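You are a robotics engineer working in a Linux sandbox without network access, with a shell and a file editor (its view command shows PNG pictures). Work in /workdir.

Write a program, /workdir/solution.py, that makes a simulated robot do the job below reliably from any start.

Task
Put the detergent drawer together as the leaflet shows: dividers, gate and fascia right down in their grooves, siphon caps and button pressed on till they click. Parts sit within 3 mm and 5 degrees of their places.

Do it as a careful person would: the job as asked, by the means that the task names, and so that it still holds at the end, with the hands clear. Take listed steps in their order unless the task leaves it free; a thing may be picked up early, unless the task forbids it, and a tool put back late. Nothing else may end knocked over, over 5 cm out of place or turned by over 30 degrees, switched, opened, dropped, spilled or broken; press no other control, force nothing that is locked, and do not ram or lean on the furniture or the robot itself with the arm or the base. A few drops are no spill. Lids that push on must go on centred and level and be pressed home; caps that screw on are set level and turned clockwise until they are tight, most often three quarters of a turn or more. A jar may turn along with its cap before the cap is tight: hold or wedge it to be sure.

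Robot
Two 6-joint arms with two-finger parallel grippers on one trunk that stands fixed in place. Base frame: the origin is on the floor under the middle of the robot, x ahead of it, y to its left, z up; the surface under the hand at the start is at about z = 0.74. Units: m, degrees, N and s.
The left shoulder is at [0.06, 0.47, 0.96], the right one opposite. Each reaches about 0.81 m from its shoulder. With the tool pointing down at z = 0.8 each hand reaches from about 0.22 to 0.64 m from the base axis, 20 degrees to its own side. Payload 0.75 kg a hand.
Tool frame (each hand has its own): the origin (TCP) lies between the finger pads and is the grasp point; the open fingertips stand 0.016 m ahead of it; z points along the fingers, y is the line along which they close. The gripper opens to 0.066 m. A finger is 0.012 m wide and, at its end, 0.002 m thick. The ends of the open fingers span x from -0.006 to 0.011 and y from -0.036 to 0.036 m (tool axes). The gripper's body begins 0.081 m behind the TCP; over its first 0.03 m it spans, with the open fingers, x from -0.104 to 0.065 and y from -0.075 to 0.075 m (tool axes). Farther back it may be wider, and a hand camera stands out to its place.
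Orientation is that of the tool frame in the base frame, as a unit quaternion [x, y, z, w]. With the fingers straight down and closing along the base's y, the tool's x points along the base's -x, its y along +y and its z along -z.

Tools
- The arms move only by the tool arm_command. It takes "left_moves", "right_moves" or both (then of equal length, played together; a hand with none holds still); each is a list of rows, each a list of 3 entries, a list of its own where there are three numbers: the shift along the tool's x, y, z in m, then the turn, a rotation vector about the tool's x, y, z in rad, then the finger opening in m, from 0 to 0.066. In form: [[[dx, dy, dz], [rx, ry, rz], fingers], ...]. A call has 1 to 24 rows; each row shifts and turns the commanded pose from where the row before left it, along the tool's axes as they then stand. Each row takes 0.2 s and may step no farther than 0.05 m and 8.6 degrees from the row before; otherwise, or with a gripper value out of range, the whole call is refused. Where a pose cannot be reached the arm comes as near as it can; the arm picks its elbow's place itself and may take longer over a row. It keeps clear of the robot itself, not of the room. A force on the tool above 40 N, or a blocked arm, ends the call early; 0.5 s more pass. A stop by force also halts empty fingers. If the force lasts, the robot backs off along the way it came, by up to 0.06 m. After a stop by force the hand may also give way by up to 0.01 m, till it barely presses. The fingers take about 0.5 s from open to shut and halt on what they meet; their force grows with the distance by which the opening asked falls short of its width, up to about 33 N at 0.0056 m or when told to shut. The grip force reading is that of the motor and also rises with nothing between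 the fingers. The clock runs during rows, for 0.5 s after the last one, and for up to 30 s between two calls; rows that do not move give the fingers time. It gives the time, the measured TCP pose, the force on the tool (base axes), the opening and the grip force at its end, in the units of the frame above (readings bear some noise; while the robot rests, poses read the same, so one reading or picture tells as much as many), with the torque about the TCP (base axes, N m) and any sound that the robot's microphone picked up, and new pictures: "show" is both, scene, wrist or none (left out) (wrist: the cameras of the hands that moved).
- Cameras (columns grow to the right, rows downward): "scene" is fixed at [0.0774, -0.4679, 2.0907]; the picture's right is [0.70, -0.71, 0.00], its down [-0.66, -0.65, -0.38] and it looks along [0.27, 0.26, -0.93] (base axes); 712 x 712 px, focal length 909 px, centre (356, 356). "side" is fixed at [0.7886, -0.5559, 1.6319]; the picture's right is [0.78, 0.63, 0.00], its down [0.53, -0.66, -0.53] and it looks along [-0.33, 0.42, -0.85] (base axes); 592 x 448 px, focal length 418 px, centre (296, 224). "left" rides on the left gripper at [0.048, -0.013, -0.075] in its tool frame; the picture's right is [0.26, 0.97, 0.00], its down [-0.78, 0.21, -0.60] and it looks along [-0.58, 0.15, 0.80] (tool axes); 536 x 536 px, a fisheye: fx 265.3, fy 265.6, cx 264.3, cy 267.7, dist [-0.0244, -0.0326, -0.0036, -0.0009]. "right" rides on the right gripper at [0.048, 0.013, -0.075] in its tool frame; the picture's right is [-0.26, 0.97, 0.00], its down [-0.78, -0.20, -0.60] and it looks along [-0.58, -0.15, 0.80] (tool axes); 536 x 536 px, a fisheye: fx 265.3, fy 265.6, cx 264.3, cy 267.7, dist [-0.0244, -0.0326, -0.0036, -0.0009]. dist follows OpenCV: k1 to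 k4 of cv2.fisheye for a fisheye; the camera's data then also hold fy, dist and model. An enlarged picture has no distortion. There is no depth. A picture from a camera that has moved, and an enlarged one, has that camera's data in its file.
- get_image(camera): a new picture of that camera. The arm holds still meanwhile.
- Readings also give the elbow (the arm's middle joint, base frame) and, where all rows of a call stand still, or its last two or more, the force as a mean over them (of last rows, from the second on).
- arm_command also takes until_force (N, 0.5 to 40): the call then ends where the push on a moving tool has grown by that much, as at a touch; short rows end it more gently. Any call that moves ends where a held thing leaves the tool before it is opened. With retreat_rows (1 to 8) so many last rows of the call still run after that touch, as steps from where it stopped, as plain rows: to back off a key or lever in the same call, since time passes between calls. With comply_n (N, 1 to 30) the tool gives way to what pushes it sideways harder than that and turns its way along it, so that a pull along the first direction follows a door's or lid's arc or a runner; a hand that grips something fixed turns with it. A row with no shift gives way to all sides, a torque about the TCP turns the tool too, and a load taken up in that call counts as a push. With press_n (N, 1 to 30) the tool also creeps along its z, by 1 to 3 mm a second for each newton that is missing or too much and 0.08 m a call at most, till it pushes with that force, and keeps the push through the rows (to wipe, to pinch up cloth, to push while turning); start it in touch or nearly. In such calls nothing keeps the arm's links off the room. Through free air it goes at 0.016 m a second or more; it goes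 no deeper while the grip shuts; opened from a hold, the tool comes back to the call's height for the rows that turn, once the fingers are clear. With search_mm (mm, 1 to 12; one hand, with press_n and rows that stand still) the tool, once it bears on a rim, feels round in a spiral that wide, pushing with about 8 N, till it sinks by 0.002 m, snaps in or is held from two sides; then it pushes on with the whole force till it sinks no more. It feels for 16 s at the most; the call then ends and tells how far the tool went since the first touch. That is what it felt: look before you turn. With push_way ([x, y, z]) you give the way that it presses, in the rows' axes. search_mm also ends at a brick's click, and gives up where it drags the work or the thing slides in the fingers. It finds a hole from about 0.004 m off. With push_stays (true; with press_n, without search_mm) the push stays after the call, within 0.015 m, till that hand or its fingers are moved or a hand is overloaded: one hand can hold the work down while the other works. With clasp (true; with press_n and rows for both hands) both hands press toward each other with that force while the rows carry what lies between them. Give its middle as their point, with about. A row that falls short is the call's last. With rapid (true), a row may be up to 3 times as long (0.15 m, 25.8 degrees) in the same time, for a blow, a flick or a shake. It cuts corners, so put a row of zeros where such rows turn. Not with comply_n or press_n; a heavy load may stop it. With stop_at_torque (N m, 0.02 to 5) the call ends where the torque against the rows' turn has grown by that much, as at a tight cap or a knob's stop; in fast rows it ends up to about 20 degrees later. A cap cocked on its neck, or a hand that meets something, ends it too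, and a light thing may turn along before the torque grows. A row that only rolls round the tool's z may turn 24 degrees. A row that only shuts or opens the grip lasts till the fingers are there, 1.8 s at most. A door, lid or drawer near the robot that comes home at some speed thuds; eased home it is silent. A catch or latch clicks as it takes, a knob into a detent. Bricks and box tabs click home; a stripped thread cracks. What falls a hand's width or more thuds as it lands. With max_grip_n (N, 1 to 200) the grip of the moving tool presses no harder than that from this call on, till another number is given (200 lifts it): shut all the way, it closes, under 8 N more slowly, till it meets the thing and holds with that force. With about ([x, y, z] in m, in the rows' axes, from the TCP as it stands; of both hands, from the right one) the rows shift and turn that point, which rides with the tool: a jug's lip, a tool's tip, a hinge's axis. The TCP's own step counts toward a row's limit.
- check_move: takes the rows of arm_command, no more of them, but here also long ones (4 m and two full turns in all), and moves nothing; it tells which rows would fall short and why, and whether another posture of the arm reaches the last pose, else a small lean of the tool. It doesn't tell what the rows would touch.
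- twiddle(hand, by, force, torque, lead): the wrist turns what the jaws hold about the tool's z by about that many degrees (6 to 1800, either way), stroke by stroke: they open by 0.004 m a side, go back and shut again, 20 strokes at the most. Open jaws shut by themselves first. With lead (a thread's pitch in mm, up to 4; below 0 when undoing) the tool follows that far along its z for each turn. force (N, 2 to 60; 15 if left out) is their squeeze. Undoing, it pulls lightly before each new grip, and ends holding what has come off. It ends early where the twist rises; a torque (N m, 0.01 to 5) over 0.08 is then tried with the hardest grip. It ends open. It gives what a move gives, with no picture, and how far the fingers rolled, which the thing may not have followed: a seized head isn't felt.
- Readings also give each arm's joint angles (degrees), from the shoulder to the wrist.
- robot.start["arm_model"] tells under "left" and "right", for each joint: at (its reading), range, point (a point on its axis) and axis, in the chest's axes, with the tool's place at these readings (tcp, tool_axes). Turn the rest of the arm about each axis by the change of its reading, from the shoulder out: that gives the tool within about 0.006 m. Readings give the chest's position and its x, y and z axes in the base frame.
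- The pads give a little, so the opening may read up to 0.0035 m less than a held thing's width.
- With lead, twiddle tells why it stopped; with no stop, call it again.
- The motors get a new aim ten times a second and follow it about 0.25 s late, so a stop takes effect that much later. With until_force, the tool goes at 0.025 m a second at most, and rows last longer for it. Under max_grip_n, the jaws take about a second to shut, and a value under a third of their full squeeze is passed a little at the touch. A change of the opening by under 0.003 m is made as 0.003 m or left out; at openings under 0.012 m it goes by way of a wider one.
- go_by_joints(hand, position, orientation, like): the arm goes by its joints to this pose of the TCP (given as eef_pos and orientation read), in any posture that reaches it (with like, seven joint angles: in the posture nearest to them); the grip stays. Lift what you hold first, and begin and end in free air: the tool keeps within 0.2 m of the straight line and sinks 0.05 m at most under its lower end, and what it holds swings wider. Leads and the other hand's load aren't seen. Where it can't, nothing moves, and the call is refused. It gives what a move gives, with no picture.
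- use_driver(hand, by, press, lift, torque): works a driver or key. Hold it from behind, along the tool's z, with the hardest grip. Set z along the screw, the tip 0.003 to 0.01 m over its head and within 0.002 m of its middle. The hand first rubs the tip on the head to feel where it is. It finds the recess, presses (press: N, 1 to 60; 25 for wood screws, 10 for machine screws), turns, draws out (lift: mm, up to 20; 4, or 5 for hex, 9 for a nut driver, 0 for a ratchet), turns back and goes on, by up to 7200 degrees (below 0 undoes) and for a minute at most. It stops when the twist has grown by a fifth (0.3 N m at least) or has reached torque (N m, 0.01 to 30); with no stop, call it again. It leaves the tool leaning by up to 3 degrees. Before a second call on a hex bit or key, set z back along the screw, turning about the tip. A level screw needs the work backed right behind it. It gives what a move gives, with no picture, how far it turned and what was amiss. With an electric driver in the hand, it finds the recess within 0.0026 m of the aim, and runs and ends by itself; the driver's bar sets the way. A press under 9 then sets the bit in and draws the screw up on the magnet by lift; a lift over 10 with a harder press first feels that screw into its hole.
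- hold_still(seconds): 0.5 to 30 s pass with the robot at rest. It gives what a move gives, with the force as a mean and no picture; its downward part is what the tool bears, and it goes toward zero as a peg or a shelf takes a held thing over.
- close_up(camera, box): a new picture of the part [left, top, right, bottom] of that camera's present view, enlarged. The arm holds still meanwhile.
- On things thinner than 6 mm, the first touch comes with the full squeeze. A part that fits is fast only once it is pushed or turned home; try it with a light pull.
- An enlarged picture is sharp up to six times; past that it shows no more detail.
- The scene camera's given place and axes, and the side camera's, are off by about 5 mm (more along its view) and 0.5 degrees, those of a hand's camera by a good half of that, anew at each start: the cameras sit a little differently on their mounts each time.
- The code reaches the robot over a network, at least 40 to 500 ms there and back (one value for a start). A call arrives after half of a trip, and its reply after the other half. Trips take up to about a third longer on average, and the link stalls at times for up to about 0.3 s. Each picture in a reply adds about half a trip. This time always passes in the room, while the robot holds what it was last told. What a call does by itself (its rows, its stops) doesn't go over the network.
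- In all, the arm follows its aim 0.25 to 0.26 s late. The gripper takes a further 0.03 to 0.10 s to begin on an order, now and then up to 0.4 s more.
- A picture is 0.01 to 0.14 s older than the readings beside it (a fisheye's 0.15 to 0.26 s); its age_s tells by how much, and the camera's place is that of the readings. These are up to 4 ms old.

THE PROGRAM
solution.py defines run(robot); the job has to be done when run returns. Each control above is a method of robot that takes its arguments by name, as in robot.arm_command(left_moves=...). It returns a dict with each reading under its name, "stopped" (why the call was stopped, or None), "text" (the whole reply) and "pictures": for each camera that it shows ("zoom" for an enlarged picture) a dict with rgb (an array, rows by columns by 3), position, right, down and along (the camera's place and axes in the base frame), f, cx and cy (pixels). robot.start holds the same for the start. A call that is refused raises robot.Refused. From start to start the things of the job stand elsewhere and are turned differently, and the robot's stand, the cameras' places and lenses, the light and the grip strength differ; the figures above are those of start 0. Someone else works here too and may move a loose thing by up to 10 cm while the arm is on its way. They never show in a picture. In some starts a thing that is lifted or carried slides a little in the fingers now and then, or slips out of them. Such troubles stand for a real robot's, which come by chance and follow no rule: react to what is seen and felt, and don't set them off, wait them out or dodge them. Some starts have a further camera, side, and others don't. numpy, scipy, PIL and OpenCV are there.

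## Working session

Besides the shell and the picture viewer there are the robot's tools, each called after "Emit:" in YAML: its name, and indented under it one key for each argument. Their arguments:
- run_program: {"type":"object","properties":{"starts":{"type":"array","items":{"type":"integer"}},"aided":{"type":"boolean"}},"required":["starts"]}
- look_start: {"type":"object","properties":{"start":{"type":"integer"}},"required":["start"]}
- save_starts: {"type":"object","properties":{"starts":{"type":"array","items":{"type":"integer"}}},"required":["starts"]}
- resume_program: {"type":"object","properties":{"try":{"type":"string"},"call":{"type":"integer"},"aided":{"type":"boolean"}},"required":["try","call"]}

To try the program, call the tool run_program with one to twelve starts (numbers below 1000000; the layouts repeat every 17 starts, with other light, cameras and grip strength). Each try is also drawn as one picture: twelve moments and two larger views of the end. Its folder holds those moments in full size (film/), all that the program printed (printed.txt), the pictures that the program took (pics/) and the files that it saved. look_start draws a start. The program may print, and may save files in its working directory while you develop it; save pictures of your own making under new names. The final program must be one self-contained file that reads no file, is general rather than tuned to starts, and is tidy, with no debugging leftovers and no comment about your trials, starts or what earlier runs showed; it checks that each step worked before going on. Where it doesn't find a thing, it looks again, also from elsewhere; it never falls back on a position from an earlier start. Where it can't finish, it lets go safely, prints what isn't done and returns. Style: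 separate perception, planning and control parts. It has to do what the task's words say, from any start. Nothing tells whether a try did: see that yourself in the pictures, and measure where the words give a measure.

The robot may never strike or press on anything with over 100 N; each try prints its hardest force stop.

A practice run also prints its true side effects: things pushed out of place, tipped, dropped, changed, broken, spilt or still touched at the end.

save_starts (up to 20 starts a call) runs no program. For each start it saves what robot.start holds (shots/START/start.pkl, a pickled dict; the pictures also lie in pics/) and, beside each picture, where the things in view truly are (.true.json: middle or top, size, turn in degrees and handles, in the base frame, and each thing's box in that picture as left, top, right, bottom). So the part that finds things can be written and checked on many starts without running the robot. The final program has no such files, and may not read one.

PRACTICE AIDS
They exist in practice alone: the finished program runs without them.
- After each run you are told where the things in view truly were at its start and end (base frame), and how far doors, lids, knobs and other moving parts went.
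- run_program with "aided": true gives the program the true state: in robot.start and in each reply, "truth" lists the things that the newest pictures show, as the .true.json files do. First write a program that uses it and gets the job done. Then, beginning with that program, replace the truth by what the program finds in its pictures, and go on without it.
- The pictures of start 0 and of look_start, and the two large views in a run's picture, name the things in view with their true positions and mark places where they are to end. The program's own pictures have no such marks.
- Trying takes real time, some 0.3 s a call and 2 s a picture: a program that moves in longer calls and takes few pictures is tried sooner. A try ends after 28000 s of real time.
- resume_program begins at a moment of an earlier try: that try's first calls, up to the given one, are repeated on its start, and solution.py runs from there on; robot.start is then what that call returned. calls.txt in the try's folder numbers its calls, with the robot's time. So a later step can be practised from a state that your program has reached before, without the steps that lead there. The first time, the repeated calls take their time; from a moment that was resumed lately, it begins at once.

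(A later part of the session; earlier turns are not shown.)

```bash
cd /workdir && wc -l src/*.py && cat src/70_job.py
```

```text
    10 src/00_head.py
    50 src/05_dev.py
   135 src/10_geometry.py
    66 src/20_kinematics.py
   172 src/25_shapes.py
   113 src/27_gripper.py
   386 src/30_edges.py
    57 src/35_calibration.py
   107 src/40_cameras.py
   345 src/45_survey.py
   213 src/47_world.py
   229 src/50_planning.py
   308 src/55_stations.py
   134 src/60_arm.py
   391 src/70_job.py
  2716 total
# ======================================================================================
# Control: the job
# ======================================================================================

CLEARLY_SEEN = 0.28


class Job:
    def __init__(self, robot):
        self.robot, self.world = robot, World(robot)
        self.arms = [Arm(robot, "left"), Arm(robot, "right")]
        self.steps, self.upset = leaflet_steps(), False

    # ---- getting about ----

    def go(self, arm, goal):
        """Takes one tool to a pose, with the other one out of the way."""
        for other in self.arms:
            if other is not arm and goal is not arm.rest:
                self.park(other)
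        relief = Relief(self.world.obstacles())
        goal = shifted(goal, Z * np.clip(relief.rise(goal[None], arm.opening, 4)[0] + 0.006, 0, 0.1))
        arm.trim = np.zeros(6)
        arm.follow(plan_way(arm, goal, relief))

    def park(self, arm):
        if gap(arm.tool(), arm.rest)[0] > 0.04:
            self.go(arm, arm.rest)

    def find_mount(self, arm):
        views, widths = [], []
        for opening in (0.02, 0.045):
            arm.grip(opening)
            views.append(arm.camera.view(apply(arm.tool(), box((-0.02, 0.02), (-0.035, 0.035), (0, 0.02))), arm.width))
            widths.append(arm.width)
        arm.camera.find_mount(views, widths)

    def see(self, arm, points, thing, **options):
        """Looks, and makes sure that a thing is there."""
        self.world.look(arm, points, **options)
        if thing.score < CLEARLY_SEEN and "sought" not in options:
            self.world.look(arm, points, sought=thing, **options)
        if thing.score < CLEARLY_SEEN:
            raise Trouble("the %s is not where it was" % thing.name)

    # ---- taking and letting go ----

    def inspect(self, plan):
        """Has a close look at what is to be taken."""
        arm, thing = plan.arm, plan.thing
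        arm.grip(WIDEST)
        self.go(arm, shifted(thing.pose() @ plan.grip, 0.07 * Z))
        self.see(arm, cube(apply(thing.pose(), plan.grip[:3, 3]), 0.07), thing, sought=thing, doubted=True)
        if thing.name == "cap" and thing.lies():
            self.see_ends(arm, thing)
        thing.square_up()

    def see_ends(self, arm, cap):
        """Looks at a lying cap from beyond either end till it is clear which one is open."""
        for tool in plan_end_views(arm, cap):
            if cap.certainty < 0.7:
                self.go(arm, tool)
                self.world.look(arm, cube(cap.middle(), 0.06), cap.corners(), sought=cap)

    def take(self, plan):
        """Shuts the fingers on a thing."""
        arm, thing, world = plan.arm, plan.thing, self.world
        note("take", thing.name, arm.side, round(plan.quality, 2), "lean", lean(thing.pose() @ plan.grip).round(), plan.grip[:3, 3] / MM, plan.width, plan.room)  #DEV

        def grip(height=0.0):
            return shifted(thing.pose() @ plan.grip, height * Z)

        def look(**options):
            before = grip()
            self.see(arm, cube(apply(grip(), FINGERTIP), 0.035), thing, **options)
            if (np.array(gap(before, grip())) > (0.02, 15)).any():
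                raise Trouble("the %s has moved" % thing.name)

        if (np.array(gap(arm.tool(), grip(0.07))) > (0.015, 5)).any():
            self.go(arm, grip(0.07))
        arm.grip(plan.width + plan.room)
        arm.line(grip(0.028))
        look(sought=thing, doubted=thing.score < 0.45)
        clear = max(thing.corners()[:, 2].max() - apply(grip(), FINGERTIP)[2], 0.004) + 0.004
        arm.aim(grip(min(clear, 0.018)), -Z, FINGERTIP, 0.8)
        look()
        for tries in range(8):
            arm.aim(grip(), -Z, FINGERTIP, 0.6)
            miss = difference(arm.tool() @ pose(FINGERTIP), grip() @ pose(FINGERTIP))[:3]
            if np.abs(miss).max() < (1.1 + tries / 6) * MM:
                break
        if np.abs(miss).max() > 0.004:
            raise Trouble("the fingers do not get to the %s" % thing.name)
        arm.grip(0)
        note("gripped", miss / MM, arm.width)  #DEV
        if not arm.has(plan.width):
            arm.grip(plan.width + plan.room)
            raise Trouble("the fingers missed the %s" % thing.name)
        held = inverse(arm.tool()) @ thing.pose()
        held = turned(held, exp_rot(np.cross(held[:3, :3] @ plan.grip[:3, 1], Y)), PADS)
        thing.attach(arm.frame, shifted(held, -Y * apply(held, apply(plan.grip, PADS))[1]))
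        thing.held, thing.may_seat, arm.holds, arm.held_width = True, plan.seats, thing, plan.width

    def pick_up(self, plan):
        arm, thing = plan.arm, plan.thing
        self.take(plan)
        arm.line(shifted(arm.tool(), 0.04 * Z), 0.04)
        self.world.look(arm, cube(thing.middle(), 0.06), thing.corners(), sought=thing)
        if not arm.has(plan.width):
            raise Trouble("the %s slipped from the fingers" % thing.name)

    def let_go(self, arm, parent=None):
        """Opens the fingers and lifts them off; what they held is then fixed to the parent frame."""
        thing = arm.holds
        T = thing.pose() if parent is None else inverse(parent.world()) @ thing.pose()
        thing.attach(parent, T)
        thing.held, arm.holds = False, None
        arm.grip(arm.held_width + ROOM_TO_LEAVE)
        arm.line(shifted(arm.tool(), 0.035 * Z))

    # ---- the three kinds of move ----

    def slide(self, plan):
        """Slides the drawer along the table."""
        arm, drawer = plan.arm, plan.thing
        note("slide to", plan.goal[:2, 3], heading(plan.goal[:3, 0]), len(plan.way))  #DEV
        self.take(plan)
        start = drawer.pose()
        tools = [shifted(T, 0.0015 * Z) @ inverse(drawer.frame.T) for T in [start] + plan.way[1:]]
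        arm.follow([arm.calibration.joints_for(between(a, b, share)) for a, b in zip(tools, tools[1:]) for share in (1 / 3, 2 / 3, 1)])
        self.let_go(arm)
        drawer.frame.T = flat_pose(*drawer.pose()[:2, 3], TABLE, heading(drawer.pose()[:3, 0]))
        arm.grip(WIDEST)
        self.see(arm, drawer.corners(), drawer, sought=drawer)
        note("slid to", drawer.pose()[:2, 3], heading(drawer.pose()[:3, 0]))  #DEV

    def set_down(self, plan):
        """Puts the held part on the table, to take it anew."""
        arm, thing, world = plan.arm, plan.thing, self.world
        note("set down at", plan.goal[:3, 3], plan.goal[2, :3])  #DEV

        def tool(height):
            return shifted(plan.goal, height * Z) @ inverse(thing.frame.T)

        self.go(arm, tool(0.03))
        world.look(arm, cube(thing.middle() - 0.03 * Z, 0.1), thing.corners(), sought=thing)
        arm.aim(tool(0.006), -Z, FINGERTIP, 0.9)
        arm.aim(tool(-0.001), -Z, FINGERTIP, 0.0, back=0.009)
        self.let_go(arm)
        thing.frame.T = come_to_rest(thing.kind, turned(thing.pose(), level(thing.pose()), thing.middle()), world.boards)
        arm.grip(WIDEST)
        self.see(arm, cube(thing.middle(), 0.1), thing, sought=thing, doubted=True)
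        thing.square_up()

    def insert(self, step, plan):
        """Starts the held part in its guide, slides it down as far as the fingers have room, and lets go."""
        arm, thing, drawer = plan.arm, plan.thing, self.world.drawer
        entry = Entry(step, plan, drawer)

        def look(**options):
            self.see(arm, entry.region(), drawer, detail=entry.detail(), **options)
            note("rel", (entry.feet_from(entry.goal) - step.entry * Z).ravel() / MM, round(entry.off_line(), 1))  #DEV
            if not arm.has(arm.held_width):
                raise Trouble("the %s slipped from the fingers" % thing.name)

        self.go(arm, entry.tool_before(0.035))
        checkpoint(self, "hover", plan=plan)  #DEV
        for hedge in (0, 2.5, -2.5, 0, 5, -5):
            look(sought=drawer)
            entry.hedge(hedge)
            self.line_up(arm, entry, look)
            if self.enter(arm, entry, look) and self.descend(arm, entry, look):
                break
            arm.line(shifted(arm.tool(), (max(entry.depth(), 0) + 0.02) * Z), 0.03)
            arm.line(entry.tool_before(0.035))
        else:
            step.failures += 1
            thing.may_seat = step.failures % 2 == 1 and thing.name != "cap"
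            raise Trouble("the %s does not enter its guide" % step.name)
        self.let_go(arm, drawer.frame)
        thing.frame.T, thing.seated, step.thing, step.goal = entry.goal, True, thing, entry.goal
        checkpoint(self, "released", plan=plan)  #DEV

    @staticmethod
    def line_up(arm, entry, look):
        """Comes at the guide anew till the part stands just before it, and in line with it."""
        pivot = apply(entry.thing.frame.T, entry.feet.mean(0))
        arm.aim(entry.tool_before(0.009), entry.way(), pivot, 0.9)
        look()
        for tries in range(14):
            arm.aim(entry.tool_before(0.003 / -entry.approach.way[2]), entry.way(), pivot, 0.45)
            if entry.off_line() < 1 + tries / 14:
                look()
                if entry.off_line() < 1.15 + tries / 14:
                    return

    @staticmethod
    def enter(arm, entry, look):
        """Goes on into the mouth of the guide; tells whether the part is in it."""
        arm.advance(entry.way() * (entry.feet_from(entry.mouth)[0, 2] + entry.approach.depth) / -entry.approach.way[2])
        look(sought=entry.drawer)
        if -0.001 < entry.depth() < 0.0015:
            arm.advance(-0.003 * Z)
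            look()
        return entry.depth() > 0.0015 and entry.in_guide()

    def descend(self, arm, entry, look):
        """Slides the part down as far as the fingers have room; tells whether it may be let go."""
        step, around = entry.step, Relief(self.world.obstacles())
        rise = max(around.rise(entry.tool_for(entry.goal)[None], arm.held_width + room, 2)[0] for room in (0, ROOM_TO_LEAVE))
        rise = np.clip(rise, step.rests_at + 0.0005, step.release)
        note("down", rise)  #DEV
        if step.clicks:
            arm.advance(Z * min(rise + entry.depth() - step.entry, 0))
            look()  #DEV
            return True
        arm.line(entry.tool_for(shifted(entry.goal, rise * Z)), 0.02)
        look(sought=entry.drawer)
        return entry.depth() > min(0.012, 0.3 * step.entry) and entry.in_guide()

    # ---- making sure ----

    def off_seat(self, arm, step):
        """Looks at a part in the drawer; tells how far it is from its seat: sideways and at its highest corner."""
        thing, world = step.thing, self.world
        thing.frame.T = step.goal
        self.see(arm, cube(thing.middle(), 0.06), world.drawer, sought=world.drawer, checked=thing)
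        moves = apply(thing.frame.T, thing.kind.corners) - apply(step.goal, thing.kind.corners)
        note("off seat", thing.name, round(thing.score, 2), moves.mean(0) / MM, moves[:, 2].max() / MM)  #DEV
        return norm(moves.mean(0)[:2]), moves[:, 2].max()

    def press(self, step):
        """Pushes a part down onto its seat with the shut fingertips."""
        world, thing = self.world, step.thing

        def top():
            return apply(thing.pose(), thing.kind.top)

        def over(height):
            return shifted(tool, top() + height * Z - apply(tool, FINGERTIP))

        arm, tool = plan_press(self.arms, top(), Relief(world.obstacles()), None if step.clicks else thing.pose()[:3, 1])
        if not arm:
            raise Trouble("the %s is out of reach" % thing.name)
        self.go(arm, over(0.035))
        arm.grip(0)
        self.off_seat(arm, step)
        arm.aim(over(0.012), -Z, FINGERTIP, 0.8)
        self.see(arm, cube(top(), 0.05), world.drawer)
        for tries in range(6):
            arm.aim(over(0.004), -Z, FINGERTIP, 0.6)
            if norm((apply(arm.tool(), FINGERTIP) - top())[:2]) < (1.3 + tries / 3) * MM:
                break
        arm.sounds = ""
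        before = apply(arm.tool(), FINGERTIP)  #DEV
        for force in (9, 16, 23, 30) if step.clicks else (6,):
            arm.press(force, 2)
            note("pressed", force, lean(tool).round(), (apply(arm.tool(), FINGERTIP) - before) / MM, arm.force())  #DEV
            step.clicked |= "snap" in arm.sounds or "click" in arm.sounds
            if step.clicked:
                break
        arm.advance(0.05 * Z, 0.05)
        arm.anchor()
        arm.line(over(0.035))
        return arm

    def secure(self, arm, step):
        """Checks the part that was put in, and presses it home if it needs that.

        Seen from above, a plate's height is known only roughly; in doubt it is pressed.
        """
        arm = arm or self.press(step)
        for limit in (0.002, *[max(0.002, 0.16 * step.entry)] * 2):
            aside, above = self.off_seat(arm, step)
            if step.clicked or not step.clicks and step.thing.score > 0.2 and aside < 0.002 and above < limit:
                step.thing.frame.T, step.done = step.goal, True
                return
            arm = self.press(step)
        raise Trouble("the %s is not right down" % step.name)

    # ---- the whole ----

    def do(self, step):
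        """Gets a step's part into the drawer, sliding that or setting the part down on the way if need be."""
        done = []
        while len(done) < 10:
            what, plan = plan_next(self.world, self.arms, self.steps, step, done)
            done.append(what)
            if what == "slide":
                self.inspect(plan)
                self.slide(plan)
                continue
            for stage in () if plan.arm.holds else (self.inspect, self.pick_up):
                stage(plan)
                plan = plan_again(self.world, plan, step if what == "seat" else None)
                if not plan:
                    break
            if plan and what == "set down":
                self.set_down(plan)
            elif plan:
                self.insert(step, plan)
                self.secure(plan.arm, step)
                checkpoint(self, "done " + step.name)  #DEV
                return
        raise Trouble("the %s does not get to its place" % step.name)

    def make_sure_of(self, name):
        """Sees to it that a loose part of this name is known; looks again, more closely and from elsewhere."""
        world, parts = self.world, [step.name for step in self.steps]

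        def known():
            return any(not thing.seated for thing in world.named(name))

        if not known():
            self.start_afresh(zoom=5)
        for arm, tool in plan_search(world, self.arms) if not known() else ():
            arm.grip(WIDEST)
            self.go(arm, tool)
            world.search_from(arm, parts)
            if known():
                break
        if not known():
            raise Trouble("the %s is nowhere to be seen" % name)

    def prepare(self):
        for arm in self.arms:
            arm.anchor()
            self.find_mount(arm)
            self.park(arm)
        self.world.survey([step.name for step in self.steps])

    def free_hand(self, arm):
        """After a mishap: lifts a hand clear; it keeps a part that it still holds."""
        if not arm.anchored:
            arm.anchor()
        thing = arm.holds
        if thing and (thing.name == "drawer" or not arm.has(arm.held_width)):
            self.let_go(arm)
        if apply(arm.tool(), FINGERTIP)[2] < TABLE + 0.12:
            arm.line(shifted(arm.tool(), 0.06 * Z), 0.04)
        self.park(arm)

    def start_afresh(self, zoom=3):
        for arm in sorted(self.arms, key=lambda arm: -gap(arm.tool(), arm.rest)[0]):
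            self.free_hand(arm)
        self.world.survey([step.name for step in self.steps], zoom)

    def put_away(self):
        """Sets down whatever part is in a hand."""
        for arm in self.arms:
            if arm.holds:
                plan = plan_putting_away(self.world, arm)
                self.set_down(plan)

    def persist(self, action, tries):
        """Tries an action till it goes through, starting afresh after each mishap; tells whether it did."""
        for attempt in range(tries):
            try:
                if self.upset:
                    self.start_afresh(zoom=3 + attempt // 2 % 2)
                self.upset = False
                action()
                return True
            except Exception as trouble:
                if not isinstance(trouble, Trouble): note(__import__("traceback").format_exc())  #DEV
                note("TROUBLE", trouble)  #DEV
                print(trouble)
                self.upset = True
                checkpoint(self, "trouble")  #DEV
        return False

    def carry_out(self, step):
        if step.thing:
            self.secure(None, step)
        else:
            self.make_sure_of(step.name)
            self.do(step)

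    def run(self):
        self.persist(self.prepare, 3)
        checkpoint(self, "surveyed")  #DEV
        self.carry_on()

    def carry_on(self):
        for step in self.steps:
            if not step.done and not self.persist(lambda: self.carry_out(step), 5):  #DEV
                break
        self.persist(self.put_away, 3)
        self.persist(self.start_afresh, 2)
        missing = [step.name for step in self.steps if not step.done]
        print("Not done: " + ", ".join(missing) if missing else "The drawer is put together.")
```

```bash
cd /workdir && cat src/47_world.py
```

```text
# ======================================================================================
# Perception: keeping track of everything
# ======================================================================================

FIRM_GRIP = (1.0, 0.5, 0.8, 1.2, 2, 1.2)


class Trouble(Exception):
    """A step did not go as planned."""


def cube(middle, half):
    return middle + np.array(box(*[(-half, half)] * 3))


class World:
    """The things on the table, as the fixed cameras and the hands' cameras show them."""

    REGION = np.array(box((0.2, 0.72), (-0.62, 0.48), (TABLE + BOARD,)))

    def __init__(self, robot):
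        self.camera = FixedCamera(robot, "scene")
        self.things, self.fixtures, self.edge = [], [], None

    def named(self, name):
        return [thing for thing in self.things if thing.name == name]

    @property
    def drawer(self):
        return self.named("drawer")[0]

    @property
    def boards(self):
        return [thing for thing in self.things if thing.kind.tone == "wood"]

    def obstacles(self):
        return [thing for thing in self.things if not thing.held] + self.fixtures

    def survey(self, parts, zoom=3):
        """Finds the furniture and these loose parts from above, with the arms out of the way."""
        view = self.camera.view(self.REGION, zoom)
        chart = Chart(view)
        found = self._find_drawer(view, chart)
        find_all(FURNITURE[1:3], view, chart, found)
        if self.edge is None:
            for thing in found:
                thing.loosen(15, 0.02, 0.02, 3)
            fit([view], found, [view.frame] + [thing.frame for thing in found], reach=0.003)
            chart = Chart(view)
            chart.strike_out(found[0])
            self.edge = chart.edge
        cloth = chart.cloth()
        if cloth:
            chart.strike_out(cloth)
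        found += [thing for thing in self.things if thing.held]
        self._find_loose(view, chart, found, list(FURNITURE[3:]) + parts)
        if not self.fixtures:
            self.fixtures = [self._side_wall()] + [cloth] * bool(cloth)
        note("survey", [(t.name, round(t.score, 2)) for t in found])  #DEV

    def _find_drawer(self, view, chart):
        """The drawer, and what is in it."""
        if not self.named("drawer"):
            found = []
            find_all(["drawer"], view, chart, found)
            if not found:
                raise Trouble("the drawer is not to be seen")
            return found
        drawer, parts = self.drawer, self.with_parts(self.drawer)[1:]
        white = chart.maps["white"]
        chart.maps["white"] = np.maximum(white, chart.maps["blue"] * any(part.name == "cover" for part in parts))
        guesses = [shifted(T, Z * (TABLE - T[2, 3])) for T in chart.guesses(drawer.kind, [], 3)]
        guesses += [T @ pose(rotation=rot(Z, 180)) for T in guesses]
        chart.maps["white"] = white
        drawer.score = best_fit([view], drawer, [drawer.pose()] + guesses, [], 0.012, parts)
        if drawer.score < 0.25:
            raise Trouble("the drawer is not to be seen")
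        chart.strike_out(drawer, tones=("white", "grey"))
        for part in parts:
            chart.strike_out(part, 3)
        return [drawer] + parts

    def search_from(self, arm, parts):
        """Looks for those of these parts that are missing with a hand's camera."""
        region = apply(arm.camera.frame.world(), box((-0.3, 0.3), (-0.3, 0.3), (0.3,)))
        view = self.look(arm, region)
        chart = Chart(view)
        for thing in self.things:
            if thing.kind.tone != "wood":
                chart.strike_out(thing)
        self._find_loose(view, chart, self.things, parts)

    def _find_loose(self, view, chart, known, names):
        """Makes the known things, and those of these names that the view shows beside them, all there is."""
        missing = [name for name in KINDS for _ in range(names.count(name) - [t.name for t in known].count(name))]
        find_all(missing, view, chart, known)
        self.things = known
        for thing in known:
            if thing.frame.parent is None:
                thing.square_up()
                if thing.name == "cap" and thing.lies():
                    thing.loosen(1, 1, 0.5, 1)
                    tell_ends(view, thing, fit([view], [thing], [thing.frame], known, 0.001))

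    def _side_wall(self):
        """The table ends at a wall on the right: the hands stay near the things on that side."""
        y = min(thing.corners()[:, 1].min() for thing in self.things) / MM - 140
        return Body(solids("other", box((-100, 1000), (y - 200, y), (0, 2000))), Frame(np.eye(4)))

    def look(self, arm, points, detail=None, sought=None, checked=None, doubted=False):
        """Fits the tool and the things in view to the hand's pictures of some points, and of a detail.

        A thing that is sought may have been moved, and if doubted may lie another way round;
        one that is checked may stand off its seat.
        """
        views = [arm.camera.view(region, arm.width) for region in (points, detail) if region is not None]
        view = views[0]
        tool, doubt = arm.frame, arm.calibration.uncertainty()
        tool.expected, tool.information = tool.T.copy(), np.linalg.inv(doubt)
        seen = [thing for thing in self.things if thing.name != "leaflet"
                and view.contains(view.project(apply(thing.pose(), thing.kind.skin)), -20).sum() > 4]
        standing = [thing for thing in seen if not thing.held]
        movable = [thing for thing in seen if not thing.seated or thing is checked]
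        for thing in self.things:
            thing.score = 0.0
        if not standing:
            return view
        distance = min(norm(thing.middle() - view.frame.world()[:3, 3]) for thing in standing)
        shift, turn = np.sqrt(np.diag(doubt).reshape(2, 3).max(1))
        reach = 3 * np.hypot(shift, turn * distance)
        if reach > 0.006:
            search(view, standing, [tool], seen, reach, np.degrees(2.5 * turn))
        if sought in standing:
            sought.loosen(15, 0.05, 0.1, 8) if sought.name in FURNITURE else sought.loosen(15, 3, 1, 8)
            search(view, [t for t in self.with_parts(sought) if t in seen], [sought.frame], seen, 0.02, 12)
            if doubted and sought.name not in FURNITURE:
                sought.square_up()
                best_fit([view], sought, [sought.pose()] + rivals(sought, self.boards), seen, 0.003)
        if self.drawer in standing:
            self._try_lengthwise(view, seen)
        if checked in seen:
            self._try_heights(view, checked, seen)
        if sought and arm.holds in seen:
            self._find_in_hand(views[-1], arm.holds, seen)
        for thing in movable:
            self._loosen(thing, tool, thing is sought or thing is checked)
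        outcome = fit(views, seen, [tool] + [thing.frame for thing in movable], (), 0.003, 0.0008)
        for thing in seen:
            thing.score = outcome.score(thing)
        if max(thing.score for thing in standing) > 0.3:
            arm.calibration.learn(tool.T, outcome.covariance[:6, :6])
        show(views, outcome, arm, seen)  #DEV
        for thing in seen:
            if thing.name == "cap" and thing.lies():
                tell_ends(views[-1], thing, outcome)
        return view

    def with_parts(self, thing):
        return [other for other in self.things if thing.frame in other.frame.chain()]

    def _try_lengthwise(self, view, others):
        """The drawer's long edges fit wherever it stands along its length: tries it at several places."""
        drawer = self.drawer
        bodies = [thing for thing in self.with_parts(drawer) if thing in others]
        T, tried = drawer.frame.T, []
        for shift in sorted(np.arange(-15, 16, 3), key=abs):
            drawer.frame.T = T @ pose(shift * MM * X)
            drawer.loosen(2, 0.05, 0.1, 0.5)
            outcome = fit([view], bodies, [drawer.frame], others, 0.002, 0.002)
            merit = sum(map(outcome.merit, bodies))
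            tried.append((merit - 0.1 * abs(shift), drawer.frame.T) if shift else (merit + 2, T))
        drawer.frame.T = max(tried, key=lambda rival: rival[0])[1]
        if gap(T, drawer.frame.T)[0] > 0.001: note("lengthwise", difference(T, drawer.frame.T)[0] / MM, np.array([m for m, _ in tried]))  #DEV

    def _try_heights(self, view, thing, others):
        """A part may have stuck on its way down."""
        T, tried = thing.frame.T, []
        for height in (0, 5, 10, 16, 22, 30):
            thing.frame.T = shifted(T, height * MM * Z)
            self._loosen(thing, None, True)
            outcome = fit([view], [thing], [thing.frame], others, 0.002, 0.002)
            tried.append((outcome.merit(thing) - 3 - 0.1 * height, thing.frame.T) if height else (outcome.merit(thing), T))
        thing.frame.T = max(tried, key=lambda rival: rival[0])[1]
        if thing.frame.T is not T: note("heights", np.array([m for m, _ in tried]))  #DEV

    @staticmethod
    def _find_in_hand(view, thing, others):
        """A held thing may have slid or turned between the pads."""
        T, pads = thing.frame.T, thing.frame.parent.T @ pose(PADS)
        thing.loosen_about(pads, FIRM_GRIP)
        outcome = fit([view], [thing], [thing.frame], others, 0.002, 0.001)
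        best = (outcome.merit(thing) + 2 + 0.05 * outcome.amount(thing), T)
        thing.frame.T = T
        thing.loosen_about(pads, (3, 0.5, 2, 1.5, 6, 1.5))
        for angle, across, along in itertools.product((0, -4, 4, -9, 9), (0, -4, 4), (0, 4)):
            thing.frame.T = turned(shifted(T, np.array([across, 0, along]) * MM), rot(Y, angle), PADS)
            merit = fit([view], [thing], [thing.frame], others, 0.002, 0.001).merit(thing)
            best = max(best, (merit, thing.frame.T), key=lambda rival: rival[0])
        thing.frame.T = best[1]
        note("  in hand", difference(T @ inverse(T) @ pose(PADS), best[1] @ inverse(T) @ pose(PADS)) / MM_DEG)  #DEV

    @staticmethod
    def _loosen(thing, tool, unsure):
        if thing.held:
            thing.loosen_about(tool.T @ pose(PADS), FIRM_GRIP)
        elif thing.kind.tone == "wood":
            thing.loosen(0.5, 0.05, 0.1, 0.2)
        elif thing.name == "drawer":
            thing.loosen(5 if unsure else 2, 0.05, 0.1, 3 if unsure else 1)
        elif thing.seated:
            thing.loosen(*((2, 1, 4, 2) if thing.name == "cover" else (0.35, 1, 5, 0.7)))
        else:
            thing.loosen(5 if unsure else 1.5, 2, 0.7, 4 if unsure else 2)
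```

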